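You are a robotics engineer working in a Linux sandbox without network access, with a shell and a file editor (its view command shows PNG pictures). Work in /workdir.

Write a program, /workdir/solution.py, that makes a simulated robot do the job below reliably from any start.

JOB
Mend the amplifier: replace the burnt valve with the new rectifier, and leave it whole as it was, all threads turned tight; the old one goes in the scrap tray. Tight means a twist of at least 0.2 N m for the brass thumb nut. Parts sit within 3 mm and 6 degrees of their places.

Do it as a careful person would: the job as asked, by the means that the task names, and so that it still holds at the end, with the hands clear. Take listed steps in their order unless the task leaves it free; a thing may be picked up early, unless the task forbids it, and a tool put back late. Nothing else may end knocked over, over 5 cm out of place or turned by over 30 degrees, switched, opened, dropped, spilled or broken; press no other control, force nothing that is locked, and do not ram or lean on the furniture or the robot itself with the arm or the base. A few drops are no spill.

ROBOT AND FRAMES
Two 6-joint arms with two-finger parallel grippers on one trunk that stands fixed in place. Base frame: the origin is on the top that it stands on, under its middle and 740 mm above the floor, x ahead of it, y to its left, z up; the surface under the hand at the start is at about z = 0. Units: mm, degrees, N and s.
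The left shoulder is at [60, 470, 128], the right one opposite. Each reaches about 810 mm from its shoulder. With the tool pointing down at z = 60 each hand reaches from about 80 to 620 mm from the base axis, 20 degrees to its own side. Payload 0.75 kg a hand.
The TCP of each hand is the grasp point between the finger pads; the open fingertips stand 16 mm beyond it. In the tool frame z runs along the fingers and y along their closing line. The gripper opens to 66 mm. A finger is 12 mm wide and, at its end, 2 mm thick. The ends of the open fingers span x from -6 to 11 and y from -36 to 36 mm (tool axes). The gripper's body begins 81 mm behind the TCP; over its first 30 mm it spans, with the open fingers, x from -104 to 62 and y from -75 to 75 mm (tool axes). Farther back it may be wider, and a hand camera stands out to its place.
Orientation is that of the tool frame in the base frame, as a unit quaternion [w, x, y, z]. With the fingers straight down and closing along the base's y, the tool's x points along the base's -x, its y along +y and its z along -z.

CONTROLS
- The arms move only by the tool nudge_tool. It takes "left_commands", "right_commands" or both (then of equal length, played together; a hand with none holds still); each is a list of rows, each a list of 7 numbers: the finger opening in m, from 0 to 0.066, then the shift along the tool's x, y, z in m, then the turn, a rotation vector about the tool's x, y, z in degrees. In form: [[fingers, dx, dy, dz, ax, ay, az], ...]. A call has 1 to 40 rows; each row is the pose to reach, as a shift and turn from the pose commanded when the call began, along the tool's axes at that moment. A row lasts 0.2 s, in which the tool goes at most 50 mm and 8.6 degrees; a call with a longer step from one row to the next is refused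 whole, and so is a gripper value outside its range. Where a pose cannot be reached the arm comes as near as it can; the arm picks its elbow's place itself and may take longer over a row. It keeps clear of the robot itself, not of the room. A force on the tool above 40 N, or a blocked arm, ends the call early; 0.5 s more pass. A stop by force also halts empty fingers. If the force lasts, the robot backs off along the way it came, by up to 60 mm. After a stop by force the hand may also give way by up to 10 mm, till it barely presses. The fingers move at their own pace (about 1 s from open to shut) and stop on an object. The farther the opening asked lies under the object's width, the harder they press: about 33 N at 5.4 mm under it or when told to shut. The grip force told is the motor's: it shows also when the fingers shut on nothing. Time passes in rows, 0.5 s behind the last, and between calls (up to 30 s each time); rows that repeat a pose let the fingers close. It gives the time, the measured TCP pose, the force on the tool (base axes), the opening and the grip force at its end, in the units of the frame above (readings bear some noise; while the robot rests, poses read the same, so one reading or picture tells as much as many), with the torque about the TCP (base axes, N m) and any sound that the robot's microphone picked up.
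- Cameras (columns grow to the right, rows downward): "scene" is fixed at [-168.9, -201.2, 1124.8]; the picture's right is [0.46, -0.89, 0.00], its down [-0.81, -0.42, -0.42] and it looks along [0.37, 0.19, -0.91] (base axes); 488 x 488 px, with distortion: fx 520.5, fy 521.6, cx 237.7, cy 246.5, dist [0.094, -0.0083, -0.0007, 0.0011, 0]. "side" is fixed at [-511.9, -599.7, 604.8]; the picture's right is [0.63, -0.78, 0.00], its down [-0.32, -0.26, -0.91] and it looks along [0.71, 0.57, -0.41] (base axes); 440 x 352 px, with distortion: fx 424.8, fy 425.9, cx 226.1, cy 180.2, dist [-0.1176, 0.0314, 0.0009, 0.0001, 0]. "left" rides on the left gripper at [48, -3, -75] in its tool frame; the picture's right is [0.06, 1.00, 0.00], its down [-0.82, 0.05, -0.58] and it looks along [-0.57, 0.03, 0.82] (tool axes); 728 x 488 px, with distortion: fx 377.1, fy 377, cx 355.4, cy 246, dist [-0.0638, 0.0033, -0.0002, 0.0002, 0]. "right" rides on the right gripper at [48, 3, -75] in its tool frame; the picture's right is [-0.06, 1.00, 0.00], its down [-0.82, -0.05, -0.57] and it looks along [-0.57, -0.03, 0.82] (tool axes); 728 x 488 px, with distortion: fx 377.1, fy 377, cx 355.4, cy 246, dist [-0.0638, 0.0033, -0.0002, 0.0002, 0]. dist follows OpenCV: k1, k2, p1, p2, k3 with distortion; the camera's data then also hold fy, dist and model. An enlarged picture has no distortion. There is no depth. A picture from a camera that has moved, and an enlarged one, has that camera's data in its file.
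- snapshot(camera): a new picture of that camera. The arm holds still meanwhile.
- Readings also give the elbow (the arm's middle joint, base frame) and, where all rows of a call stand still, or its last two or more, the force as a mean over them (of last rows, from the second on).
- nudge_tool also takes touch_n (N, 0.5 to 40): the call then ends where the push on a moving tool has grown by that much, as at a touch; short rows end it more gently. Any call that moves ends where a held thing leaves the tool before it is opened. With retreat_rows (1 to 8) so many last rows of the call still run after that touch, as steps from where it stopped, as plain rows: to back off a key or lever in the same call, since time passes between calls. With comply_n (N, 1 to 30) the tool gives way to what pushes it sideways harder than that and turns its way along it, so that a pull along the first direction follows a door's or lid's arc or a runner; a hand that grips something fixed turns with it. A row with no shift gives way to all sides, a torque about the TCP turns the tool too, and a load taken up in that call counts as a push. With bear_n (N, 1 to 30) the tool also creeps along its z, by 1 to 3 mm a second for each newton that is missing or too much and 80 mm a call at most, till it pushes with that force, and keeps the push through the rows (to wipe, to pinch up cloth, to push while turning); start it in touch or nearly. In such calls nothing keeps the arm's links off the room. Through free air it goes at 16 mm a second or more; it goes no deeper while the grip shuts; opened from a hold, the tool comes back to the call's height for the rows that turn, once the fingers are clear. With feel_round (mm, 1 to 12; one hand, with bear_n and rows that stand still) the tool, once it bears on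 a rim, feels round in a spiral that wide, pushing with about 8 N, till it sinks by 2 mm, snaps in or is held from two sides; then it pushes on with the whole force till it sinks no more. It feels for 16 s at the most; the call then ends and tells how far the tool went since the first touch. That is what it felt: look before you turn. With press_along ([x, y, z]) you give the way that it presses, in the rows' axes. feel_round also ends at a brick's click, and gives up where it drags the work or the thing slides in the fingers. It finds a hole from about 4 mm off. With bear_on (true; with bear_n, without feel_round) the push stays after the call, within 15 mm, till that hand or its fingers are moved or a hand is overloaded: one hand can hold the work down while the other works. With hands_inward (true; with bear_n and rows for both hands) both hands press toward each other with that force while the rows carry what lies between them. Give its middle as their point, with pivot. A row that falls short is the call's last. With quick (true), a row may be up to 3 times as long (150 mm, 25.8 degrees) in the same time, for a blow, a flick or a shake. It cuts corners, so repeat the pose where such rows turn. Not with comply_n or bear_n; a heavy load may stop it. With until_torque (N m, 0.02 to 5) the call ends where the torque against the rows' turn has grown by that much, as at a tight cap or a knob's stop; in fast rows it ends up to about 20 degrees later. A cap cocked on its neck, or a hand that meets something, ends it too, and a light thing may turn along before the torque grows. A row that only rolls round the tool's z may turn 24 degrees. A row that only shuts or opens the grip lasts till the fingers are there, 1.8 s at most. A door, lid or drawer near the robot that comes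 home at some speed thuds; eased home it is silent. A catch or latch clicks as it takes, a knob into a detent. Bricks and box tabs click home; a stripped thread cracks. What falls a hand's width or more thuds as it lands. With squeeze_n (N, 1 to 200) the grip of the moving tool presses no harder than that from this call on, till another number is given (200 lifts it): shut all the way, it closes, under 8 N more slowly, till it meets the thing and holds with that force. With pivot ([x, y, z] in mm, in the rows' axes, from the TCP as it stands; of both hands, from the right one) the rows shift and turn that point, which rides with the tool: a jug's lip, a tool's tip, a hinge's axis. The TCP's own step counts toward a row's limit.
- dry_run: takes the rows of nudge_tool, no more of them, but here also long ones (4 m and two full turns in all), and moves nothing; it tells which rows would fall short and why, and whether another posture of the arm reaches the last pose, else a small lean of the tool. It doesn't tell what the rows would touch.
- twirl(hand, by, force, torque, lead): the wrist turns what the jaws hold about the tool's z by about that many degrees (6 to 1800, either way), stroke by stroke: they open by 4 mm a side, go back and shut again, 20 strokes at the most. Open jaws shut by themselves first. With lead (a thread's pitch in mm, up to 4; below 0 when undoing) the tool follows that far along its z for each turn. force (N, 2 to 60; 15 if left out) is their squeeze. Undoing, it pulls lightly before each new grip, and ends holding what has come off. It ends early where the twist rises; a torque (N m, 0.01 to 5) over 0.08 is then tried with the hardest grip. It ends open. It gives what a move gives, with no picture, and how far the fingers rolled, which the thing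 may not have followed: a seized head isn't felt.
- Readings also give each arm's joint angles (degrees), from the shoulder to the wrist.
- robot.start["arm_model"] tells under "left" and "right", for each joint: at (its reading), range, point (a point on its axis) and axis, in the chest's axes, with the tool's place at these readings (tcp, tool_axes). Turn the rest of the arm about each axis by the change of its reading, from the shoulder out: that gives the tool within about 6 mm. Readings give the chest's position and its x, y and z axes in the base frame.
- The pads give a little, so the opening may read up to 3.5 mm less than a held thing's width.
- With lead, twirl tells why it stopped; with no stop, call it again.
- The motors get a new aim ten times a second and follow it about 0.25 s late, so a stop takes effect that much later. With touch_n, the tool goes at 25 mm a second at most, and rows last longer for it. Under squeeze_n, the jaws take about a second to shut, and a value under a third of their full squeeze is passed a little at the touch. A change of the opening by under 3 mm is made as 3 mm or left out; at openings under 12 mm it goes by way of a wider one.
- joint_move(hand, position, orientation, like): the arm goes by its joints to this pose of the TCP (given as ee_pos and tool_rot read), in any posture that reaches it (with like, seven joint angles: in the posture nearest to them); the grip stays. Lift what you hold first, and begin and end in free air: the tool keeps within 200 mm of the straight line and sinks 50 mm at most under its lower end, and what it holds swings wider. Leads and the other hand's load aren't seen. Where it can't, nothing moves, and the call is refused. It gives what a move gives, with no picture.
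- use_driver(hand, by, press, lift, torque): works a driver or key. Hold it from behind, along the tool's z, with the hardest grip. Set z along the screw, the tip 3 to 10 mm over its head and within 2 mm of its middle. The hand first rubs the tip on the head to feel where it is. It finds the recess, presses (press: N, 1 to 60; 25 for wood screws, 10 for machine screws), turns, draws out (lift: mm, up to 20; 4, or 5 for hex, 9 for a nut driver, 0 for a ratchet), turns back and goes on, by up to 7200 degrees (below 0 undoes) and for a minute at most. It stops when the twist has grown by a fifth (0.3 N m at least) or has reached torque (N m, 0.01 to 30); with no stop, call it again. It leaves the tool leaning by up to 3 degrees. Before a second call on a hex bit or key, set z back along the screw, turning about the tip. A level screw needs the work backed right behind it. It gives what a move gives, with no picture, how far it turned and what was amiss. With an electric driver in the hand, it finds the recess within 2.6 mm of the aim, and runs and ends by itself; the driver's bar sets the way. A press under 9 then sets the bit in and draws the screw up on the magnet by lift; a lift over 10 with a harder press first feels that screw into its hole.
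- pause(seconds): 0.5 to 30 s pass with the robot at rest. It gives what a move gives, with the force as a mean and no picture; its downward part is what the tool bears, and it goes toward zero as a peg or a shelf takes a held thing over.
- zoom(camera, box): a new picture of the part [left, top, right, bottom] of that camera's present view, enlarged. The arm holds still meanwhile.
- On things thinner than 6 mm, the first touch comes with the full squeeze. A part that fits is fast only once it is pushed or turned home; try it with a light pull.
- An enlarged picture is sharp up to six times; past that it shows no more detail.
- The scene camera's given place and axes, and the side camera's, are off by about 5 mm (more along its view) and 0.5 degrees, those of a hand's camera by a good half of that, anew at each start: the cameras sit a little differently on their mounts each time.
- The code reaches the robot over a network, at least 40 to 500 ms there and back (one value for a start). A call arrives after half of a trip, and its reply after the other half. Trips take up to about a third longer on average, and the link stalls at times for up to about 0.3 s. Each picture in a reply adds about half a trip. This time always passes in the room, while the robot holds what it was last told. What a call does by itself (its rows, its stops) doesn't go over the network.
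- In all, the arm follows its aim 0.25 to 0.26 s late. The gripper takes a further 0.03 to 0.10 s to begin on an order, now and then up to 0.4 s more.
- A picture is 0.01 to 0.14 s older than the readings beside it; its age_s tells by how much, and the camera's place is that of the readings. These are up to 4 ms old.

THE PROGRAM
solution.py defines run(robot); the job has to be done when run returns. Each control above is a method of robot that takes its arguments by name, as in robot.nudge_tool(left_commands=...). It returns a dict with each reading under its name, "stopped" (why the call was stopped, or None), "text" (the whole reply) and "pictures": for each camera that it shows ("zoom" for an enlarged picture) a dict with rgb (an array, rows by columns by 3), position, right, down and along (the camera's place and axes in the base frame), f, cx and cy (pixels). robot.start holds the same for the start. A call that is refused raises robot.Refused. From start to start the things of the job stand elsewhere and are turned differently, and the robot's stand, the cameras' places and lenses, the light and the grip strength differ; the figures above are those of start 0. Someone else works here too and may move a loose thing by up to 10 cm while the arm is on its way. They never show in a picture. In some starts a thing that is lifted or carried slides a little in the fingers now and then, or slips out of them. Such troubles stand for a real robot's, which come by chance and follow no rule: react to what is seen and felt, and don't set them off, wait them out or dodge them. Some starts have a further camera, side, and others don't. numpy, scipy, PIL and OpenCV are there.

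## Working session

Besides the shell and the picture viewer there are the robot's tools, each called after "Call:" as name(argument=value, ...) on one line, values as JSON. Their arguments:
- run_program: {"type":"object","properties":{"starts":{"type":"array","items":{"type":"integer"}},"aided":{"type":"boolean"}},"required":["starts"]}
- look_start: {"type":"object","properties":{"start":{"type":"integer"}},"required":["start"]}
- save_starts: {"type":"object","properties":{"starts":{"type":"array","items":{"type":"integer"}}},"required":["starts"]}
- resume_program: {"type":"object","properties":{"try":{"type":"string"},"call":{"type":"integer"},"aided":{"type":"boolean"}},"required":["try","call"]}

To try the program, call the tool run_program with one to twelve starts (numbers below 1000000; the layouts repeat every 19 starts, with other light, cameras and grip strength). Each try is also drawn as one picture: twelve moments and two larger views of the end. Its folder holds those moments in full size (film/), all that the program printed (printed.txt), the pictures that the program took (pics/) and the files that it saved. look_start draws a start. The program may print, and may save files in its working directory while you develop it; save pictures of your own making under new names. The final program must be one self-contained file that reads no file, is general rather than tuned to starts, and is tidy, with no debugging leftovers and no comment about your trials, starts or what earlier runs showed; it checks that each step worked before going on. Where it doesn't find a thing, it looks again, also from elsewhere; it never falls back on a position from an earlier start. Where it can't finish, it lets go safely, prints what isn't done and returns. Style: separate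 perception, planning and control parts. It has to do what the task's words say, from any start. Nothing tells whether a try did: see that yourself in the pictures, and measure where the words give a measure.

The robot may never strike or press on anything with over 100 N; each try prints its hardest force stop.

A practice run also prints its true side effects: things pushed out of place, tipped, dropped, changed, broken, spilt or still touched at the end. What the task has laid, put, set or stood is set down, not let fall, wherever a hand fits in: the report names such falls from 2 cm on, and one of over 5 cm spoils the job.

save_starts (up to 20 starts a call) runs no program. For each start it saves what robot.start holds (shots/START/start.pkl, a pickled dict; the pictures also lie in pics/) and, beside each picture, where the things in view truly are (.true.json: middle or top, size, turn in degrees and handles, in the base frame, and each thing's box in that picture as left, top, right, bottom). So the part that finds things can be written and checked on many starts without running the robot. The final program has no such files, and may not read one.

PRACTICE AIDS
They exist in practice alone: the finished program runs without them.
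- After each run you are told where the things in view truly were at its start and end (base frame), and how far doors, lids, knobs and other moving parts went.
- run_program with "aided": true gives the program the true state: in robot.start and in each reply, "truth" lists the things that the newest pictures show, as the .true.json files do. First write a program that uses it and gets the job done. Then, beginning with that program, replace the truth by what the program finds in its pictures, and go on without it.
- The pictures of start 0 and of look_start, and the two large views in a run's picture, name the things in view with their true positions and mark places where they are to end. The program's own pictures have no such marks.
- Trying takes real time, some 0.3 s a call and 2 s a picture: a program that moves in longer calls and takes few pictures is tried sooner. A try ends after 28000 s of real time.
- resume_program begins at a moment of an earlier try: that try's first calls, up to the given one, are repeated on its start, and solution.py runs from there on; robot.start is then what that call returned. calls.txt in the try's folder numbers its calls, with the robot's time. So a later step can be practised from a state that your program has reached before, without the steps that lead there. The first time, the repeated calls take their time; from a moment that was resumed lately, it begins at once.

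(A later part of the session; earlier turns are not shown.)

```bash
cd /workdir && cat src/36_grips* src/40_arm*
```

```text
# ======================================================================================
# Planning: grips and places
# ======================================================================================

NUT_GRIP, VALVE_GRIP, CAGE_GRIP = 20.0, 72.0, 143.0  # heights of the grasp point in each part's frame
NUT_LEANS = (0, 15, -15, 30, -30, 40, -40, 48)
CAGE_LIFT = 110.0  # so far up, the cage is clear of the valves


def backed(T, by):
    """The hand pose drawn back along the fingers."""
    return T @ pose((0, 0, -by))


def ease(arm, poses, room, points, skip=(), floor=True, enough=15.0):
    """How well the arm can take all these poses: above zero where it can."""
    postures = [arm.joints_for(T) for T in poses]
    joint_room = min(map(arm.chain.room, postures))
    if joint_room < 2:
        return -1.0
    gap = min(clearance(arm, q, room, points, skip, floor) for q in postures)
    return -1.0 if gap < 0.5 else float(np.sqrt(min(joint_room / 12, 1) * min(gap / enough, 1)))


def best_of(options, rate):
    """The option whose rating, less its cost, is highest, or None; options are (cost, option) pairs."""
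    best, merit = None, -np.inf
    for cost, option in sorted(options, key=lambda pair: pair[0]):
        if 1 - cost <= merit:
            break
        rating = rate(option)
        if rating > 0 and rating - cost > merit:
            best, merit = option, rating - cost
    return best


def place_robot(room, arms):
    """Put the robot's own fixed parts into the room, with the berth that the arms give them."""
    for arm in arms:
        foot = arm.base(arm.errors) @ pose(carry(arm.chain.chest, arm.chain.points[0]) * [1, 1, 0])
        room.put(arm.side + " drum", foot, [((0, 0, 0), (0, 0, 170))], 118)
        room.put(arm.side + " box", foot, [((-205, -60, 0), (0, 60, 60))])
    middle = blend(*[arm.base(arm.errors) for arm in arms], 0.5)
    room.put("mast foot", middle, [((0, 0, 0), (0, 0, 100))], 50)
    room.put("mast", middle @ pose((0, 0, 90), turn([0, -16, 0])), [((0, 0, 0), (0, 0, 700))], 25)


def look_pose(arm, room, point, distance, facing=None, enough=40.0):
    """A hand pose whose camera has the point at that distance: above the fingers, or beside their load."""
    point, points, options = np.asarray(point, float), arm.outline(OPEN), []
    facing = bearing(point - arm.shoulder) if facing is None else facing
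    sights = [(-0.3, 0, 1)] if arm.load is None else [(-0.4, 0.5, 1), (-0.4, -0.5, 1)]
    for sight, swing, lean in itertools.product(sights, (0, 30, -30, 60, -60, 90, -90, 135, -135), (0, 12, -12, 25, 40)):
        T = hand_pose((0, 0, 0), facing + swing, lean)
        T = shifted(T, point - carry(T, arm.mount[:3, 3] + distance * unit(sight)))
        options.append((abs(swing) / 300 + abs(lean) / 100, T))
    return best_of(options, lambda T: ease(arm, [T], room, points, enough=enough))


def mat_spots(room, mat, middle, reach, free):
    """Places within `reach` of a point where the mat is bare for `free` all round."""
    spots = grid_points(middle, reach, 25.0)
    spots = spots[room.distances(spots + 5 * EZ) >= free]
    return spots[mat.bare(spots[:, None] + disc_points(0.8 * free)).all(1)]


def stud_grip(end, z, swing):
    """The hand at a nut on its stud; the cage leaves it room to swing by 20 degrees either way."""
    return hand_pose((0, end * STUD_Y, z + NUT_GRIP), swing - 90 * end)


def nut_grip(arm, room, nut):
    """A hand pose that takes a loose nut by its rim.

    An upright nut is taken straight from above, a fallen one so that the hand can turn it far toward upright.
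    """
    axis, disc, points = nut.pose[:3, 2], carry(nut.pose, (NUT_HUB + NUT_HEIGHT) / 2 * EZ), hand_points(40)
    facings = np.arange(-180, 180, 15) if abs(axis[2]) > 0.7 else bearing(axis) + np.array([0, 180])
    floor, options = carry(nut.pose, nut.points)[:, 2].min(), []
    for facing, lean in itertools.product(facings, (0,) if nut.upright else NUT_LEANS):
        T = hand_pose((0, 0, 0), facing, lean)
        T = shifted(T, disc - carry(T, (0 if nut.upright else 4, 0, 11.5)))
        T = shifted(T, max(floor + 1.5 - carry(T, points)[:, 2].min(), 0) * EZ)
        tilt = min(angle_between(carry(hand_pose((0, 0, 0), 0, end), axis @ T[:3, :3]), EZ) for end in NUT_LEANS)
        options.append((abs(wrap(facing + 90 * arm.end)) / 400 + max(tilt - 30, 0) / 25, T))
    return best_of(options, lambda T: ease(arm, [T, backed(T, 55)], room, points, [nut.name], False, 8))


def nut_place(arm, room, mat, shunned):
    """A pose for the held nut on the mat, as near upright as can be: near its stud, but away from shunned points."""
    stud, points, hands = on_stud(arm.end, 0)[:3, 3], arm.outline(44), []
    for lean in NUT_LEANS:
        for swing in (0, 45, -45, 90, -90, 180) if lean else (0,):
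            hand = hand_pose((0, 0, 0), swing - 90 * arm.end, lean)
            T = shifted(hand, -carry(hand, points)[:, 2].min() * EZ) @ arm.held
            hands.append((abs(swing) / 600 + abs(lean) / 200 + max(angle_between(T[:3, 2], EZ) - 10, 0) / 25, T))
    options = []
    for spot in mat_spots(room, mat, stud, 300, 45):
        crowding = sum(max(0, 150 - np.linalg.norm((spot - point)[:2])) for point in shunned)
        options += [(cost + np.linalg.norm(spot - stud) / 1000 + crowding / 200, shifted(T, spot)) for cost, T in hands]
    return best_of(options, lambda T: ease(arm, [backed(T @ inverse(arm.held), by) for by in (0, 55)], room, points,
                                           floor=False, enough=25 if arm.held[2, 2] < -0.9 else 8))


def cage_grip(arm, room, cage):
    """A hand pose, in the cage's frame, that suits both where the cage is and its place on the amplifier."""
    points = hand_points(OPEN)
    options = [(abs(lean) / 50 + (facing < 0) / 10, hand_pose(CAGE_GRIP * EZ, facing, lean))
               for facing in (90, -90) for lean in range(-20, 21, 5)]
    return best_of(options, lambda T: ease(arm, [cage.pose @ T, shifted(cage.pose @ T, 45 * EZ), T,
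                                                 shifted(T, CAGE_LIFT * EZ)], room, points, [cage.name, "valves"]))


def cage_place(arm, room, mat):
    """A pose for the held cage on the mat, well clear of everything."""
    footprint = box_points(((-45, -140, 0), (45, 140, 0)), 30)
    points, options = arm.outline(OPEN), []
    spots = grid_points(arm.shoulder, 450, 35.0)
    for yaw in (0, 30, -30, 60, -60, -90):
        prints = spots[:, None] + carry(spin(yaw), footprint)
        bare = mat.bare(prints).mean(1) > 0.97
        for spot, print_ in zip(spots[bare], prints[bare]):
            gap = room.distances(print_ + 5 * EZ).min()
            if gap > 5:
                cost = np.linalg.norm(spot) / 2000 + abs(yaw) / 600 + max(0, 50 - gap) / 100
                options.append((cost, pose(spot - DECK_Z * EZ) @ spin(yaw)))

    def rate(T):
        down, over, high = (shifted(T @ inverse(arm.held), z * EZ) for z in (0, 28, 90))
        rating = ease(arm, [down, high], room, points, floor=False, enough=30)
        return rating if rating > 0 and find_way(arm, over, room, points, tries=0) else -1.0

    return best_of(options, rate)


def watching_posts(arm, room):
    """Two poses from which the left camera sees the left flange of a cage that comes down, or None."""
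    room = copy.deepcopy(room)
    room.put("cage and hand", np.eye(4), [((-85, -135, 0), (85, 135, 450))])
    posts = [look_pose(arm, room, (0, STUD_Y, 90), 300, facing, 60) for facing in (-45, -100)]
    return None if any(post is None for post in posts) else posts


def socket_grip(arm, room, seat, valve):
    """A hand pose, in an upright valve's frame, that suits both where it stands and its socket."""
    points = hand_points(40)
    options = [(abs(facing) / 400 + lean / 30, hand_pose(VALVE_GRIP * EZ, facing, lean))
               for facing in range(-180, 180, 15) for lean in (0, 6, 12, 18, 24)]

    def rate(T):
        poses = [shifted(place @ T, z * EZ) for place in (seat, valve.pose) for z in (0, 50)]
        return ease(arm, poses, room, points, [valve.name], enough=4)

    return best_of(options, rate)


def socket_porch(arm, room, seated):
    """The pose from which the hand carries a valve straight in between its neighbours, and back out."""
    options = [(rank / 20, shifted(seated, by)) for rank, by in enumerate(
        [(-55, 0, 30), (-50, 0, 60), (0, 0, 110), (-40, 0, 100), (-45, 0, 30)])]
    over, points = shifted(seated, 30 * EZ), arm.outline()
    return best_of(options, lambda T: min(ease(arm, [T], room, points),
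                                          ease(arm, [blend(T, over, 0.5)], room, points, enough=2)))


def lying_grip(arm, room, part, for_standing):
    """A hand pose and an opening that take a lying valve by its glass.

    To stand the valve up afterwards, the fingers have to lean toward its pins.
    """
    valve, axis, floor, options = part.pose, part.pose[:3, 2], ground(part.middle), []
    up, points = unit(EZ - axis * axis[2]), {opening: hand_points(opening) for opening in (42, 35)}
    leans = (35, 25, 45, 15) if for_standing else (0, 15, -15, -30, 30)
    for (rank, lean), side, along, roll, opening in itertools.product(
            enumerate(leans), (1, -1), (66, 74, 56, 46), (0, 7, -7), points):
        top = turn(axis * roll) @ up
        z, y = -turn(np.cross(top, axis) * lean) @ top, side * np.cross(top, axis)
        T = pose(carry(valve, along * EZ), np.c_[np.cross(y, z), y, z])
        tips = carry(T, [(x, k * opening / 2, 16) for x in (-6, 11) for k in (-1, 1)])
        T = backed(T, (floor + 1.5 - tips[:, 2].min()) / -z[2])
        if not for_standing or carry(inverse(valve) @ T, HAND_BODY)[:, 2].min() > 12:
            options.append((0.06 * rank + 0.01 * abs(along - 68) + 0.03 * abs(roll) + 0.03 * (42 - opening), (T, opening)))
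    return best_of(options, lambda option: ease(
        arm, [option[0], backed(option[0], 50), shifted(option[0], 40 * EZ)], room, points[option[1]],
        [part.name], False, 10))


def standing_place(arm, room, mat):
    """A pose for the held valve on its pins, where it can be looked at and taken from every side."""
    if carry(inverse(arm.held), HAND_BODY)[:, 2].min() < 8:
        return None
    fingers, points, options = bearing(inverse(arm.held)[:3, 2]), hand_points(60), []
    for spot in mat_spots(room, mat, arm.shoulder, 460, 50):
        out = spot - arm.shoulder
        for swing in (45, -45, 65, -65):
            cost = 0.002 * abs(np.linalg.norm(out[:2]) - 350) + 0.004 * abs(swing) + 0.001 * np.linalg.norm(spot)
            options.append((cost, pose(spot) @ spin(bearing(out) + swing - fingers)))

    def rate(T):
        hand, facing = T @ inverse(arm.held), bearing(T[:3, 3] - arm.shoulder)
        rating = ease(arm, [hand, shifted(hand, 30 * EZ), backed(hand, 70)], room, points, floor=False, enough=12)
        tops = [hand_pose(T[:3, 3] + z * EZ, facing + swing) for z, swing in ((72, 0), (140, 0), (72, 120), (72, -120))]
        return rating if rating < 0 else min(rating, ease(arm, tops, room, points))

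    return best_of(options, rate)


def laying_way(arm, room, places, floor):
    """Hand poses that lay the held valve down, its pose then, and which of the places that is.

    A place is a middle and a bearing.  The valve touches with its pins and, held lightly,
    tips over between the fingers.
    """
    grasp, tips, points, options = inverse(arm.held)[:3, 3], np.vstack(finger_hulls(30)), hand_points(44), []
    for (rank, (middle, direction)), lean in itertools.product(enumerate(places), range(-35, 46, 5)):
        hand = hand_pose((0, 0, 0), 0, lean)
        hand = spin(direction - bearing((hand @ arm.held)[:3, 2])) @ hand
        axes = (hand @ arm.held)[:3, :3]
        rise = np.degrees(np.arcsin(axes[2, 2]))
        if not -4 < rise < 62:
            continue
        way, lowest = [], floor + 2.5 - carry(hand, tips)[:, 2].min()
        for angle in np.linspace(rise, 0, int(abs(rise) / 6) + 2):
            cos, sin = heading(angle)[:2]
            pins = middle * [1, 1, 0] - VALVE_LENGTH / 2 * heading(direction)
            pins[2] = floor + max(7 * cos, BASE_RADIUS * cos - PIN_LENGTH * sin)
            valve = pose(pins, turn(np.cross(EZ, heading(direction)) * (rise - angle)) @ axes)
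            place = carry(valve, grasp)
            way.append(shifted(hand, np.r_[place[:2], max(place[2], lowest)]))
        options.append((rank / 100 + abs(rise) / 100 + abs(lean) / 200, (way, valve, places[rank])))
    return best_of(options, lambda option: ease(
        arm, [shifted(option[0][0], 40 * EZ), option[0][0], option[0][-1]], room, points, floor=False, enough=8))

# ======================================================================================
# Control: one arm
# ======================================================================================

OPEN = 66.0
PLAY = np.array([0.25, 0.42, 0.33, 0.08, 0.03, 0.27])  # how far a moving joint trails its aim
STIFFNESS = np.array([43.0, 265.0, 227.0, 10.4, 37.1, 10.4])  # of each joint, in N m a radian


class Arm:
    """An arm that learns from its camera where its hand truly is, and moves by that.

    The true pose is  base @ forward(q + offsets) @ tool.  A Kalman filter keeps the 18
    numbers of offsets, base and tool.  `aim` is the posture that is commanded at present.
    `load` is the part in the fingers, if any, and `held` its pose in the tool frame.
    """

    def __init__(self, robot, side, start):
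        self.robot, self.side = robot, side
        self.end = 1 if side == "left" else -1
        chest = pose(start["chest position"], np.array(start["chest axes"], float).T)
        self.chain = Chain(start["arm_model"][side], chest)
        self.read(start)
        self.opening = OPEN
        self.rated_mount = inverse(self.read_pose) @ View(start["pictures"][side]).pose
        self.mount = self.rated_mount
        self.bench = np.eye(4)
        self.errors = np.zeros(18)
        self.cov = np.diag(np.array([1.2, 1, 1, 2.5, 2, 2.5, 12, 12, 3, 0.6, 0.6, 2, 1, 1, 1, 0.3, 0.3, 0.3]) ** 2)
        self.aim = self.q.copy()
        self.load = self.held = self.last_view = None
        self.resting = False

    # ---- readings and the true pose

    def read(self, reply):
        w, x, y, z = reply[self.side + "_tool_rot"]
        self.q = np.array(reply[self.side + "_joint angles"], float)[JOINTS]
        self.locate(pose(reply[self.side + "_ee_pos"], Rotation.from_quat([x, y, z, w]).as_matrix()))
        self.force = np.array(reply[self.side + "_force"], float)
        self.torque = np.array(reply[self.side + "_ft_torque"], float)
        self.width = float(reply[self.side + "_grip_width"])
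        self.grip_force = float(reply[self.side + "_gripper_force"])
        self.stopped, self.text = reply.get("stopped"), reply.get("text", "")

    def locate(self, read_pose):
        """Refine the joint angles by a reading of the tool's pose."""
        self.read_pose = read_pose
        T, J = self.chain.motion(self.q)
        weight = np.array([1, 1, 1, 0.5, 0.5, 0.5])
        J, miss = J * weight[:, None], difference(read_pose, T) * weight
        self.q = self.q + np.linalg.solve(J.T @ J + np.eye(6), J.T @ miss)

    def base(self, errors):
        foot = pose(carry(self.chain.chest, self.chain.points[0]))
        return inverse(self.bench) @ foot @ step(errors[6:12]) @ inverse(foot)

    def true_pose(self, q, errors=None):
        errors = self.errors if errors is None else errors
        return self.base(errors) @ self.chain.forward(q + errors[:6]) @ step(errors[12:])

    @property
    def pose(self):
        return self.true_pose(self.q)

    @property
    def place(self):
        return self.pose[:3, 3]

    def joint_places(self, q):
        return carry(self.base(self.errors), self.chain.frames(q + self.errors[:6])[2])

    @property
    def shoulder(self):
        return self.joint_places(self.q)[1]

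    def joints_for(self, goal):
        q = self.chain.solve(inverse(self.base(self.errors)) @ goal @ inverse(step(self.errors[12:])))
        return None if q is None else q - self.errors[:6]

    def reach_for(self, goal):
        q = self.joints_for(goal)
        if q is None:
            raise Trouble(f"the {self.side} arm cannot reach {np.round(goal[:3, 3])}")
        return q

    def outline(self, opening=0.0):
        """Points on the hand and its load, in the tool frame."""
        if self.load is None:
            return hand_points(max(self.width, opening or 0.0))
        return np.vstack([hand_points(self.width), carry(self.held, self.load.points)])

    @property
    def slipped(self):
        return self.load is not None and abs(self.width - self.load.width) > 7

    def heard(self, sound):
        return any(line.startswith("heard") and sound in line for line in self.text.splitlines())

    # ---- the hand camera

    def view(self, picture):
        view = View(picture)
        self.locate(view.pose @ inverse(self.rated_mount))
        view = view.at(self.mount)
        hulls = finger_hulls(max(self.width, 0.0))
        for hull in hulls + ([] if self.load is None else [carry(self.held, self.load.points)]):
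            view = view.without(hull, 5 * view.focal[0] / 377)
        return view.at(self.pose @ self.mount)

    def picture(self):
        return self.robot.snapshot(camera=self.side)["pictures"][self.side]

    def look(self):
        self.last_view = self.view(self.picture())
        return self.last_view

    def look_closely(self, point, radius):
        """An enlarged view of what lies within `radius` of a point."""
        whole = self.last_view.at(self.pose @ self.mount)
        middle = whole.pixels(point)
        half = max(radius * whole.focal[0] / max(whole.depth(point), 20.0), whole.height / 12)
        half = min(half, whole.height / 2) * np.array([whole.width / whole.height, 1])
        middle = np.clip(middle, half, np.array([whole.width, whole.height]) - half)
        box = [int(round(v)) for v in np.r_[middle - half, middle + half]]
        return self.view(self.robot.zoom(camera=self.side, box=box)["pictures"]["zoom"])

    def calibrate_mount(self, pictures):
        """Find how the camera truly sits, from the open fingers in its pictures."""
        views = [View(picture).at(self.mount) for picture in pictures]
        fit = fit_edges(views, finger_model(OPEN + 0.05), lambda x: self.mount @ inverse(self.mount @ step(x)),
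                        [2.5, 2.5, 3.5, 0.25, 0.25, 0.25], (28, 20, 14, 8, 5, 3, 2))
        if fit.good(0.6):
            self.mount = self.mount @ step(fit.x)
        return fit.good(0.6)

    def camera_slopes(self):
        back = inverse(self.pose @ self.mount)
        return np.stack([step_of(back @ self.true_pose(self.q, self.errors + 0.01 * e) @ self.mount) / 0.01
                         for e in np.eye(18)], 1)

    def sight(self, model, view):
        """Correct the hand's pose by how the amplifier looks in a view; tells whether it was seen."""
        drift = np.array([0.02, 0.03, 0.03, 0.06, 0.06, 0.08] + [0.1] * 3 + [0] * 3 + [0.05] * 3 + [0] * 3)
        self.cov = self.cov + np.diag(drift ** 2)
        H, camera = self.camera_slopes(), view.pose
        doubt = H @ self.cov @ H.T
        loose = doubt + np.diag([1.5, 1.5, 1.5, 0.5, 0.5, 0.5]) ** 2

        def place(x):
            return camera @ inverse(camera @ step(x))

        fit = None
        if np.sqrt(np.trace(doubt[3:, 3:])) < 1.5:
            fit = fit_edges([view], model, place, loose, (9, 5, 3, 2))
        if fit is None or not fit.good():
            start = np.r_[0, 0, 0, search_camera_turn(view, model)]
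            fit = fit_edges([view], model, place, 4 * loose + np.eye(6), (16, 12, 8, 5, 3, 2), start)
        if not fit.good(count=50):
            return False
        noise = fit.cov + np.diag([0.1, 0.1, 0.1, 0.03, 0.03, 0.03]) ** 2
        gain = self.cov @ H.T @ np.linalg.inv(doubt + noise)
        before, seen = self.errors.copy(), camera @ step(fit.x)
        for _ in range(3):
            miss = step_of(inverse(self.pose @ self.mount) @ seen)
            self.errors = before + gain @ (miss + H @ (self.errors - before))
        self.cov = self.cov - gain @ H @ self.cov
        return True

    # ---- moves

    def command(self, steps, openings, **options):
        """One call of rows: each a step from the present command, with an opening."""
        rows = [[float(v) for v in np.r_[np.clip(opening, 0, OPEN) / 1000, x[:3] / 1000, x[3:]]]
                for x, opening in zip(np.array(steps, float), openings)]
        try:
            self.read(self.robot.nudge_tool(**{self.side + "_commands": rows}, **options))
        except self.robot.Refused as refusal:
            raise Trouble(f"a move was refused: {refusal}") from refusal
        self.opening, self.resting = openings[-1], False
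        aim = self.chain.solve(self.chain.forward(self.aim) @ step(steps[-1]))
        self.aim = self.q.copy() if self.stopped or aim is None else aim
        if self.slipped:
            raise Trouble(f"the {self.load.name} has slipped out of the fingers")

    def send(self, aims, opening=None):
        """Command the joints through these aims, with as many rows as the row limits ask for."""
        poses = [self.chain.forward(self.aim)]
        for aim in map(self.chain.forward, aims):
            last, d = poses[-1], difference(aim, poses[-1])
            count = int(max(np.linalg.norm(d[:3]) / 48, np.linalg.norm(d[3:]) / 8.3)) + 1
            poses += [blend(last, aim, (i + 1) / count) for i in range(count)]
        for first in range(0, len(poses) - 1, 40):
            steps = [step_of(inverse(poses[first]) @ T) for T in poses[first + 1:first + 41]]
            self.command(steps, [self.opening if opening is None else opening] * len(steps))
            if self.stopped:
                raise Trouble(f"the {self.side} hand was {self.stopped}")

    def route(self, goals, pace, swing):
        """Joint angles, a row apart, along straight lines through the goals."""
        q, now, path = self.q, self.pose, []
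        for goal in goals:
            d = difference(goal, now)
            count = int(np.ceil(max(np.linalg.norm(d[:3]) / pace, np.linalg.norm(d[3:]) / swing, 1e-3)))
            for i in range(count):
                q, before = self.reach_for(blend(now, goal, (i + 1) / count)), q
                if self.chain.room(q) < min(-3, self.chain.room(before)) or abs(q - before).max() > 40:
                    raise Trouble(f"the {self.side} arm cannot go straight to {np.round(goal[:3, 3])}")
                path.append(q)
            now = goal
        return path

    def lead(self, path):
        """Aims that lead each joint by its play, so that the hand keeps to the path."""
        aims, lag, q = [], self.aim - self.q, self.q
        for goal in path:
            lag = np.where(abs(goal - q) > 0.025, np.sign(goal - q) * PLAY, lag)
            aims.append(goal + lag)
            q = goal
        return aims, lag

    def follow(self, path, opening=None):
        """Run along a path of joint angles."""
        for first in range(0, len(path), 18):
            aims, meant = self.lead(path[first:first + 18])
            self.send(aims, opening)
            lag = self.aim - self.q
            self.aim = self.q + np.where(abs(lag - meant) < PLAY, 0.5 * (lag + meant), meant)

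    def move(self, *goals, pace=15.0, swing=7.0, opening=None):
        self.follow(self.route(goals, pace, swing), opening)

    def settle(self, goal, tip=(0, 0, 0), within=0.3, twist=0.5):
        """Close in on a pose; `tip` (tool frame) is the point that has to come over its place.

        The big joints stick and slip, so the last millimetres are left to the wrist.
        """
        for _ in range(3):
            d = difference(goal, self.pose)
            if np.linalg.norm(d[:2]) < 2.5 and abs(d[2]) < 2 and np.linalg.norm(d[3:5]) < 1:
                break
            self.move(goal, pace=6.0, swing=3.0)

        def miss(q):
            T = self.true_pose(q)
            return np.r_[(carry(goal, tip) - carry(T, tip))[:2], difference(goal, T)[5]]

        for _ in range(6):
            left = miss(self.q)
            if np.linalg.norm(left[:2]) < within and abs(left[2]) < twist:
                break
            slopes = np.stack([(left - miss(self.q + 0.01 * e)) / 0.01 for e in np.eye(6)[3:]], 1)
            change = np.r_[0, 0, 0, np.linalg.solve(slopes.T @ slopes + 0.01 * np.eye(3), slopes.T @ left)]
            change[5] *= abs(change[5]) > 0.6 * twist
            self.follow([self.q + 0.85 * change] * 2)
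        return float(np.linalg.norm(miss(self.q)[:2]))

    def touch_down(self, goal, start, depth, expected=2.0):
        """Lower the hand by small steps until it bears on something; gives its height above the goal.

        Friction shows as force, so above the `expected` height only a clear halt counts.
        """
        self.move(shifted(goal, start * EZ), pace=4.0)
        free = max(self.force[2], 0.0)
        for z in np.arange(start - 2, -depth, -2.0):
            self.send(self.lead([self.reach_for(shifted(goal, z * EZ))])[0])
            height = self.place[2] - goal[2, 3]
            if height - z > 6 or (height < expected and height - z > 1.5 and self.force[2] - free > 4):
                break
        return self.place[2] - goal[2, 3]

    def strain(self, goal, force, straight=0.0):
        """Aim past a pose by as much as makes the soft joints give this upward force there.

        With `straight` near 1 the force is less pure, but the hand springs straight up if it comes free.
        """
        q = self.reach_for(goal)
        torques = np.degrees(self.chain.motion(q)[1][2]) * force / 1000
        pure = q + np.degrees(torques / STIFFNESS)
        upright = self.joints_for(shifted(goal, (self.true_pose(pure)[2, 3] - goal[2, 3]) * EZ))
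        self.send([pure if upright is None else pure + straight * (upright - pure)] * 2)

    def held_down(self):
        """Try to lift the hand a little; True if something keeps it where it is."""
        before = self.place[2]
        self.send(self.lead(self.route([shifted(self.pose, 13 * EZ)], 5.0, 3.0))[0])
        return self.place[2] - before < 6.5

    def relax(self):
        """Take the strain off the joints, so that the hand does not spring when it lets go."""
        self.send([self.q] * 2)

    def grip(self, opening, squeeze=200):
        self.command(np.zeros((2, 6)), [opening] * 2, squeeze_n=squeeze)

    def roll(self, rows, **options):
        """Turn about the fingers' axis; each row is an opening and an angle, clockwise from above."""
        self.command([(0, 0, 0, 0, 0, angle) for _, angle in rows], [opening for opening, _ in rows], **options)
```

```bash
cd /workdir && cat src/50_bench*
```

```text
# ======================================================================================
# Control: skills that all steps share
# ======================================================================================

REST = (230.0, 440.0, 350.0)  # where the left hand waits, in the base frame; the right one is opposite


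class Workbench:
    """Both arms and what they know of the bench."""

    def __init__(self, robot):
        self.robot = robot
        self.left, self.right = self.arms = [Arm(robot, side, robot.start) for side in ("left", "right")]
        self.amplifier, self.room, self.mat = Amplifier(), Room(), Mat()
        self.searches = 0

    def other(self, arm):
        return self.right if arm is self.left else self.left

    def note(self, part, T):
        part.pose, part.lost = T, False
        self.room.put(part.name, T, part.boxes, part.radius)

    # ---- getting about

    def travel(self, arm, goal, opening=None):
        other = self.other(arm)
        if not other.resting:
            points = other.outline()
            self.room.put("other hand", other.pose, [(points.min(0) - 70 * EZ, points.max(0))])
        way = find_way(arm, goal, self.room, arm.outline(opening))
        self.room.take("other hand")
        arm.follow(needed(way, f"clear way for the {arm.side} arm"), opening)

    def rest(self, arm):
        if not arm.resting:
            self.travel(arm, inverse(arm.bench) @ hand_pose(np.multiply(REST, (1, arm.end, 1)), 0))
            arm.resting = True

    def alone(self, arm):
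        """Send the other arm out of this one's way."""
        self.rest(self.other(arm))
        return arm

    # ---- looking

    def sight(self, arm, must=False):
        """A new view; where the amplifier shows in it, the hand's pose is corrected by that."""
        view, other = arm.look(), self.other(arm)
        clear = view if other.load is None else view.without(carry(other.pose @ other.held, other.load.points))
        if not arm.sight(self.amplifier, clear) and must:
            raise Trouble(f"the {arm.side} camera does not make out the amplifier")
        return view.at(arm.pose @ arm.mount)

    def look_at(self, arm, point, distance, facing=None, must=False):
        goal = needed(look_pose(arm, self.room, point, distance, facing), "place to look from")
        self.travel(arm, goal, OPEN if arm.load is None else None)
        return self.sight(arm, must)

    def spot(self, part, view):
        """Bring a part's pose up to date by a view; False if the view does not show it."""
        T = part.find(view)
        if T is not None:
            self.note(part, T)
        part.lost = T is None
        return T is not None

    def search(self, arm, part, middle=None):
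        """Look for a part, first where it was last and then ever farther around."""
        spots = grid_points(part.middle if middle is None else middle, 420, 60.0)
        spots[:, 2] = [ground(spot) + 10 for spot in spots]
        swing, self.searches = (0, 50, -50)[self.searches % 3], self.searches + 1
        looks = 0
        while len(spots) and looks < 14:
            done = np.arange(len(spots)) == 0
            with contextlib.suppress(Trouble):
                view = self.look_at(arm, spots[0], 330, bearing(spots[0] - arm.shoulder) + swing)
                self.mat.add(view)
                if self.spot(part, view):
                    self.searches = 0
                    return
                shown = view.shows(spots[:, None] + disc_points(40)).all(1) & (view.depth(spots) < 500)
                done |= shown & ~behind(spots, view.eye, self.amplifier(view.eye)[1])
                looks += 1
            spots = spots[~done]
        raise Trouble(f"the {part.name} is nowhere to be seen")

    def check_hold(self, arm, view, closely=None):
        """Find how the part sits in the fingers now; `closely` is a point of it to enlarge."""
        part, hand, spread = arm.load, arm.pose, [4, 1, 4, 1.5, 8, 1.5]
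        slides = [np.zeros(6)] + [sign * size * np.eye(6)[axis] for sign in (-1, 1)
                                  for axis, size in ((0, 6), (2, 7), (4, 12))]

        def fitted(view, start, reaches):
            return fit_edges([view.unmasked()], part.model, lambda x: hand @ step(x) @ arm.held, spread, reaches, start)

        fits = [fitted(view, slide, (20, 12, 8, 5, 3, 2)) for slide in slides]
        fit = max(fits, key=lambda f: f.support + 0.05 * (f is fits[0]))
        if not fit.good(0.4):
            return False
        arm.held = step(fit.x) @ arm.held
        if closely is not None:
            fit = fitted(arm.look_closely(carry(hand @ arm.held, closely[0]), closely[1]), None, (12, 8, 5, 4))
            if fit.good(0.4):
                arm.held = step(fit.x) @ arm.held
        return True

    # ---- taking and setting down

    def approach(self, arm, part, plan, back):
        """Bring the open hand before a part and see it there; gives the hand's pose for the grip.

        `plan` gives a grip and an opening for the part's pose.  It is asked anew if the part has moved.
        """
        for _ in range(5):
            confirmed = False
            if part.lost:
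                before = part.middle
                self.search(arm, part)
                confirmed = np.linalg.norm(part.middle - before) < 6
            before, (grip, opening) = part.pose, plan()
            self.travel(arm, backed(grip, back), opening)
            if self.spot(part, self.sight(arm)) or confirmed:
                part.lost = False
                moved = part.pose @ inverse(before) @ grip
                if np.linalg.norm(difference(moved, grip)) < 14:
                    return moved
        raise Trouble(f"the {part.name} does not stay where it was seen")

    def close_in(self, arm, grip, back, within=0.8):
        arm.settle(backed(grip, back), within=within)
        arm.move(grip, pace=6.0)

    def grasp(self, arm, part, gently=False):
        held = inverse(arm.pose) @ part.pose
        if gently:
            arm.grip(0, 8)
        arm.grip(0)
        if abs(arm.width - part.width) > 5:
            part.lost = True
            raise Trouble(f"the fingers have missed the {part.name}")
        arm.load, arm.held = part, shifted(held, -carry(held, part.points.mean(0))[1] * EY)
        self.room.take(part.name)

    def let_go(self, arm, opening, T=None):
        """Open the fingers without a jerk; T is the part's pose, if it is not the one it was held in."""
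        part = arm.load
        arm.relax()
        arm.grip(0, 3)
        self.note(part, arm.pose @ arm.held if T is None else T)
        arm.load = None
        arm.grip(min(part.width + 8, opening))
        if opening > arm.opening + 3:
            arm.grip(opening)

    def set_down(self, arm, place, opening, back):
        """Stand the held part on the mat, draw the hand back and see that the part is there."""
        part = arm.load
        self.travel(arm, shifted(place @ inverse(arm.held), 28 * EZ))
        self.check_hold(arm, self.sight(arm))
        goal = place @ inverse(arm.held)
        arm.settle(shifted(goal, 12 * EZ), within=2.0, twist=3.0)
        if arm.touch_down(goal, 6, 10) > 7:
            self.room.put(f"something at {np.round(place[:2, 3])}", pose(place[:3, 3] * [1, 1, 0]), [STAND])
            raise Trouble(f"something lies where the {part.name} was to go")
        self.let_go(arm, opening, shifted(place, (arm.place - goal[:3, 3]) * [1, 1, 0]))
        arm.move(backed(arm.pose, back), pace=12.0)
        if not self.spot(part, self.sight(arm)):
            self.search(arm, part)

    def lay_down(self, arm, places, tray=None):
        """Lay the held valve on its side, at one of the places: on the mat, or in a tray."""
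        def plan(places):
            floor = 0.0 if tray is None else TRAY_FLOOR
            return needed(laying_way(arm, self.room, places, floor), f"way to lay the {arm.load.name} down")

        way, _, place = plan(places)
        self.travel(arm, shifted(way[0], 40 * EZ))
        view = self.sight(arm)
        if tray is not None and not tray.stays(view):
            tray.lost = True
            raise Trouble(f"the {tray.name} has been moved")
        self.check_hold(arm, view)
        way, valve, _ = plan([place])
        self.travel(arm, shifted(way[0], 15 * EZ))
        arm.move(shifted(way[0], 2 * EZ), pace=5.0)
        arm.grip(0, 8)
        arm.send(arm.lead(arm.route(way + [way[-1]], 4.0, 3.0))[0])
        self.let_go(arm, 44, valve)
        arm.move(shifted(arm.pose, 70 * EZ))

    # ---- mishaps

    def recover(self):
        """See what the hands still hold, and lift them off whatever they touch."""
        reply = self.robot.pause(seconds=1.0)
        for arm in self.arms:
            arm.read(reply)
            if arm.resting:
                continue
            if arm.slipped:
                arm.load.pose, arm.load.lost = arm.pose @ arm.held, True
                arm.load = None
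            with contextlib.suppress(Trouble):
                arm.relax()
                arm.grip(min(max(arm.width, 24) + 10, OPEN) if arm.load is None else 0)
                arm.move(shifted(arm.pose, 35 * EZ), pace=8.0)

    def persist(self, action, tries=5):
        """Do a step, and take it up again after a mishap."""
        for left in reversed(range(tries)):
            try:
                return action()
            except Trouble:
                self.recover()
                if not left:
                    raise
```

```bash
cd /workdir && sed -n 1,300p src/60_job*
```

```text
# ======================================================================================
# Control: the repair
# ======================================================================================

SHUT, LOOSE = 19.0, 31.0  # openings for the strokes on a nut
STROKE, STROKE_LEAD = 30.0, 0.079  # a stroke's angle, and how far it moves the nut along its thread
TIGHT = 0.33


def stroke(way, shut=SHUT):
    """The rows of one stroke on a nut: clockwise for way 1, back for -1."""
    half, whole = way * STROKE / 2, way * STROKE
    return [(shut, 0), (shut, half), (shut, whole), (shut, whole), (LOOSE, whole), (LOOSE, half), (LOOSE, 0)]


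class Repair(Workbench):
    """The steps of the job.  Each can be called again after a mishap, and goes on from where it got to."""

    def __init__(self, robot):
        super().__init__(robot)
        self.nuts = {1: Nut("left thumb nut"), -1: Nut("right thumb nut")}
        self.cage, self.burnt, self.rectifier = Cage(), Valve("burnt valve"), Valve("rectifier")
        for one, other in (self.nuts.values(), (self.burnt, self.rectifier)):
            one.twin, other.twin = other, one
        self.tray, self.stand = Box("scrap tray", TRAY, [RED], TRAY_WALLS), Box("stand", STAND, [WOOD, BROWN])
        self.socket = None

    def steps(self):
        return [("find the amplifier", self.find_bench),
                ("look over the bench", self.survey),
                ("take the left thumb nut off", lambda: self.take_nut_off(self.left)),
                ("take the right thumb nut off", lambda: self.take_nut_off(self.right)),
                ("take the cage off", self.take_cage_off),
                ("put the burnt valve in the scrap tray", self.scrap_burnt_valve),
                ("put the new rectifier in", self.put_rectifier_in),
                ("put the cage back", self.put_cage_on),
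                ("screw the right thumb nut tight", lambda: self.put_nut_on(self.right)),
                ("screw the left thumb nut tight", lambda: self.put_nut_on(self.left))]

    # ---- the first look round

    def find_bench(self):
        place_robot(self.room, self.arms)
        self.room.put("unseen", np.eye(4), [((100, -600, 0), (600, 700, 265))])
        for arm in self.arms:
            self.rest(arm)
        fixed = [name for name in ("scene", "side") if name in self.robot.start["pictures"]]
        bench = find_amplifier([View(self.robot.start["pictures"][name]) for name in fixed])
        if bench is None:
            bench = find_amplifier([View(self.robot.snapshot(camera=name)["pictures"][name]) for name in fixed])
        for arm in self.arms:
            arm.bench = needed(bench, "amplifier")
        place_robot(self.room, self.arms)
        self.room.put("unseen", np.eye(4), [((150, -700, 0), (400, 700, 280)), ((-60, -400, 0), (150, 400, 160))])
        self.room.put("chassis", np.eye(4), [CHASSIS, CAPACITOR] + CORES + BELLS + SOCKETS)
        self.note(self.cage, np.eye(4))
        self.note_valves()
        for end, nut in self.nuts.items():
            self.note(nut, on_stud(end, NUT_SEAT_Z))
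            self.room.put(f"stud {end}", on_stud(end, 0), [((0, 0, DECK_Z), (0, 0, STUD_TOP))], 3)

    def note_valves(self):
        self.room.put("valves", np.eye(4), [carry(seated_valve(socket), self.burnt.boxes[0])
                                            for socket in self.amplifier.valves], BASE_RADIUS)

    def calibrate(self, arm):
        """Learn how the hand's camera sits and where the hand truly is, by two looks at the amplifier."""
        self.travel(arm, needed(look_pose(arm, self.room, (30, 60 * arm.end, 60), 330), "place to look from"), OPEN)
        if not arm.calibrate_mount([self.robot.start["pictures"][arm.side], arm.picture()]):
            raise Trouble(f"the {arm.side} camera does not make out its fingers")
        return self.sight(arm, True)

    def survey(self):
        right = self.alone(self.right)
        views = [self.calibrate(right), self.look_at(right, (100, -280, 0), 380, 20),
                 self.look_at(right, (-120, -200, 0), 380)]
        self.gather(views, [self.tray])
        left = self.alone(self.left)
        views = [self.calibrate(left), self.look_at(left, (-100, 130, 0), 380),
                 self.look_at(left, (-40, 300, 0), 380, -90), self.look_at(left, (120, 230, 0), 380, -20)]
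        self.gather(views, [self.stand, self.rectifier])
        place_robot(self.room, self.arms)
        leaflet = find_leaflet(views[-1])
        self.room.put("unseen", np.eye(4), [((280, -900, 0), (600, 900, 110))])
        self.room.put("leaflet", pose((140, 250, 0)) @ LEAFLET_LEAN if leaflet is None else leaflet, [LEAFLET])
        for arm, part in ((self.left, self.rectifier), (self.right, self.tray)):
            if part.lost:
                self.search(self.alone(arm), part, (50, 250 * arm.end, 0))

    def gather(self, views, parts):
        for view in views:
            self.mat.add(view)
        for part in parts:
            any(self.spot(part, view) for view in reversed(views))

    # ---- the thumb nuts

    def nut_height(self, arm, nut):
        """How high the nut sits on its stud; the hand has to be over it."""
        self.sight(arm, True)
        view = arm.look_closely(nut.pose[:3, 3] + NUT_HEIGHT * EZ, 22)
        T, fit = refit([view], nut_model, nut.pose, [1.5, 1.5, 4, 0, 0, 0], 30, 5)
        if not fit.good(0.4) or np.linalg.norm(T[:2, 3] - on_stud(arm.end, 0)[:2, 3]) > 5:
            nut.lost = True
            raise Trouble(f"the {nut.name} is not on its stud")
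        self.note(nut, on_stud(arm.end, T[2, 3]))
        return T[2, 3]

    def reach_nut(self, arm, nut, swing):
        """Put the open fingers round the nut on its stud; gives the nut's height."""
        self.travel(arm, stud_grip(arm.end, 95, 0), 44)
        self.sight(arm, True)
        arm.move(stud_grip(arm.end, 76, swing))
        z = np.clip(self.nut_height(arm, nut), NUT_SEAT_Z, STUD_TOP)
        arm.grip(36)
        self.close_in(arm, stud_grip(arm.end, z, swing), 16)
        return z

    def line_up(self, arm, goal):
        d = difference(goal, arm.pose)
        if np.linalg.norm(d[:2]) > 1.8 or abs(d[2]) > 2.5 or abs(d[5]) > 3:
            arm.settle(goal, within=1.0, twist=2.0)

    def unscrew(self, arm, nut):
        z = self.reach_nut(arm, nut, -STROKE / 2)
        for batch in range(26):
            self.line_up(arm, stud_grip(arm.end, min(z, THREAD_TOP), -STROKE / 2))
            if z > THREAD_TOP + 0.1 and self.lift_nut(arm, nut):
                return
            arm.roll(stroke(-1, SHUT if batch else 0) * 5)
            z += 5 * STROKE_LEAD
        raise Trouble(f"the {nut.name} does not come off")

    def lift_nut(self, arm, nut):
        """Lift the nut off its stud; False if the thread still holds it."""
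        nut.pose = on_stud(arm.end, THREAD_TOP)
        self.grasp(arm, nut)
        if arm.held_down():
            self.let_go(arm, LOOSE, nut.pose)
            return False
        self.amplifier.nuts.pop(arm.end, None)
        arm.move(shifted(arm.pose, 20 * EZ))
        return True

    def take_nut(self, arm, nut):
        """Take a loose nut from above; one that has fallen over is first turned back, a grip at a time."""
        for _ in range(6):
            grip = self.approach(arm, nut, lambda: (needed(nut_grip(arm, self.room, nut), "grip for the nut"), 44), 55)
            arm.move(backed(grip, 20), opening=40)
            self.close_in(arm, grip, 18)
            self.grasp(arm, nut)
            arm.move(shifted(arm.pose, 30 * EZ), pace=10.0)
            if nut.upright:
                return
            self.park_nut(arm)
        raise Trouble(f"the {nut.name} does not come to lie right way up")

    def park_nut(self, arm):
        place = nut_place(arm, self.room, self.mat, [self.rectifier.middle, self.tray.middle])
        self.set_down(arm, needed(place, "place for the nut"), 44, 55)

    def take_nut_off(self, arm):
        nut = self.nuts[self.alone(arm).end]
        if arm.load is None and nut.lost:
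            self.search(arm, nut)
            if not ground(nut.middle):
                self.amplifier.nuts.pop(arm.end, None)
                return
        if arm.load is None and self.at_stud(arm, nut):
            self.unscrew(arm, nut)
        self.amplifier.nuts.pop(arm.end, None)
        if arm.load is None:
            self.take_nut(arm, nut)
        self.park_nut(arm)

    @staticmethod
    def at_stud(arm, nut):
        return nut.upright and np.linalg.norm(nut.pose[:2, 3] - on_stud(arm.end, 0)[:2, 3]) < 6

    def start_nut(self, arm, nut):
        """Set the held nut on its stud and give it a first stroke; it is let go only once the thread holds it."""
        def over(z, offset=(0, 0, 0)):
            T = stud_grip(arm.end, z, STROKE / 2) @ arm.held
            return pose(on_stud(arm.end, z)[:3, 3] + offset, level(T)[:3, :3]) @ inverse(arm.held)

        self.travel(arm, over(88))
        self.sight(arm, True)
        for radius, angle in ((0, 0), (0.8, 90), (0, 0), (1.2, 0), (1.2, 180), (1.2, -90), (2, 60), (2, 120)):
            offset = radius * heading(angle * arm.end)
            arm.move(over(71), pace=6.0)
            self.check_hold(arm, self.sight(arm, True), (NUT_HEIGHT * EZ, 22))
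            tilt = angle_between(arm.held[:3, 2], -EZ)
            if tilt > 9:
                self.park_nut(arm)
                raise Trouble(f"the {nut.name} sits askew in the fingers")
            if tilt < 4:
                arm.held = pose(arm.held[:3, 3], hand_pose((0, 0, 0), 0)[:3, :3].T)
            arm.settle(over(66.5, offset), arm.held[:3, 3], twist=2.0)
            arm.touch_down(over(THREAD_TOP, offset), 4.5, 6, 1.5)
            arm.roll([(0, 10), (0, 20), (0, STROKE - 2)])
            arm.relax()
            if arm.held_down():
                self.let_go(arm, LOOSE, on_stud(arm.end, THREAD_TOP))
                self.amplifier.nuts[arm.end] = THREAD_TOP
                return self.swing_back(arm)
        self.park_nut(arm)
        raise Trouble(f"the thread does not take the {nut.name}")

    @staticmethod
    def swing_back(arm):
        """Roll the open fingers back to where a clockwise stroke begins."""
        back = wrap(bearing(stud_grip(arm.end, 0, STROKE / 2)[:3, 0]) - bearing(arm.pose[:3, 0]))
        arm.roll([(LOOSE, -back / 2), (LOOSE, -back)])

    def screw_down(self, arm, nut):
        """Run the nut down its thread by quick strokes, until it is nearly home."""
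        self.line_up(arm, stud_grip(arm.end, nut.pose[2, 3], STROKE / 2))
        z = self.nut_height(arm, nut)
        for _ in range(8):
            batches = int(min((z - NUT_SEAT_Z - 0.5) / (5 * STROKE_LEAD), 5))
            if batches < 1:
                return
            for batch in range(batches):
                self.line_up(arm, stud_grip(arm.end, min(z, THREAD_TOP) - 5 * STROKE_LEAD * batch, STROKE / 2))
                arm.roll(stroke(1) * 5, until_torque=0.25)
                if arm.stopped:
                    arm.grip(LOOSE)
                    break
            self.line_up(arm, stud_grip(arm.end, z - 5 * STROKE_LEAD * batches, STROKE / 2))
            before, z = z, self.nut_height(arm, nut)
            if before - z < 0.7 and z > THREAD_TOP - 1 and self.lift_nut(arm, nut):
                raise Trouble(f"the thread has not taken the {nut.name}")

    def wrench(self, arm, opening, pace, torque):
        """One slow clockwise stroke; True if it has met that twist."""
        self.line_up(arm, stud_grip(arm.end, NUT_SEAT_Z + 0.5, STROKE / 2))
        arm.roll([(opening, 0)] * 2)
        arm.roll([(opening, a) for a in np.r_[np.arange(pace, STROKE + 0.1, pace), STROKE]], until_torque=torque)
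        met = bool(arm.stopped) and "torque" in arm.stopped
        if met:
            arm.relax()
        arm.roll([(LOOSE, 0)] * 2)
        self.swing_back(arm)
        return met

    def tighten(self, arm, nut):
        """Turn the nut until it meets the flange, then tight; the fingers may slip before they reach TIGHT."""
        for _ in range(30):
            if self.wrench(arm, SHUT, 7.5, 0.15) and self.nut_height(arm, nut) < NUT_SEAT_Z + 1.5:
                if any(self.wrench(arm, 0, 2.5, torque) for torque in (TIGHT, TIGHT, TIGHT, 0.27, 0.24)):
                    return
        raise Trouble(f"the {nut.name} does not come tight")

    def put_nut_on(self, arm):
        nut = self.nuts[self.alone(arm).end]
        if arm.load is None and nut.lost:
            self.search(arm, nut)
        if arm.load is None and self.at_stud(arm, nut):
            self.amplifier.nuts[arm.end] = self.reach_nut(arm, nut, STROKE / 2)
        else:
            self.amplifier.nuts.pop(arm.end, None)
            if arm.load is None:
                self.take_nut(arm, nut)
            self.start_nut(arm, nut)
        self.screw_down(arm, nut)
        self.tighten(arm, nut)
        self.amplifier.nuts[arm.end] = NUT_SEAT_Z
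        arm.grip(40)
        arm.move(shifted(arm.pose, 35 * EZ), pace=10.0)

    # ---- the cage

    def take_cage(self):
        arm, cage = self.right, self.cage
        if cage.lost or not self.spot(cage, self.look_at(arm, cage.middle, 280, 90 + bearing(cage.pose[:3, 0]))):
            self.search(arm, cage)
        grip = self.approach(arm, cage, lambda: (
            cage.pose @ needed(cage_grip(arm, self.room, cage), "grip for the cage"), OPEN), 45)
        self.close_in(arm, grip, 36, 0.6)
        arm.settle(grip, within=0.8)
        self.grasp(arm, cage)
        self.amplifier.cage = None

    def lift_cage(self):
        """Lift the held cage straight up: off the valves, or off the mat."""
        arm = self.right
        now = arm.pose @ arm.held
        if np.linalg.norm(now[:2, 3]) < 40 and now[2, 3] < CAGE_LIFT - 5:
            arm.move(shifted(arm.pose, 18 * EZ), pace=4.0)
            arm.move(shifted(inverse(arm.held), (now[0, 3], now[1, 3], CAGE_LIFT)), pace=10.0)
        elif now[2, 3] < 20 - DECK_Z:
            arm.move(shifted(arm.pose, 30 * EZ), pace=10.0)

    def take_cage_off(self):
        arm, cage = self.alone(self.right), self.cage
        if arm.load is None and cage.lost:
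            self.search(arm, cage)
        if arm.load is None:
```

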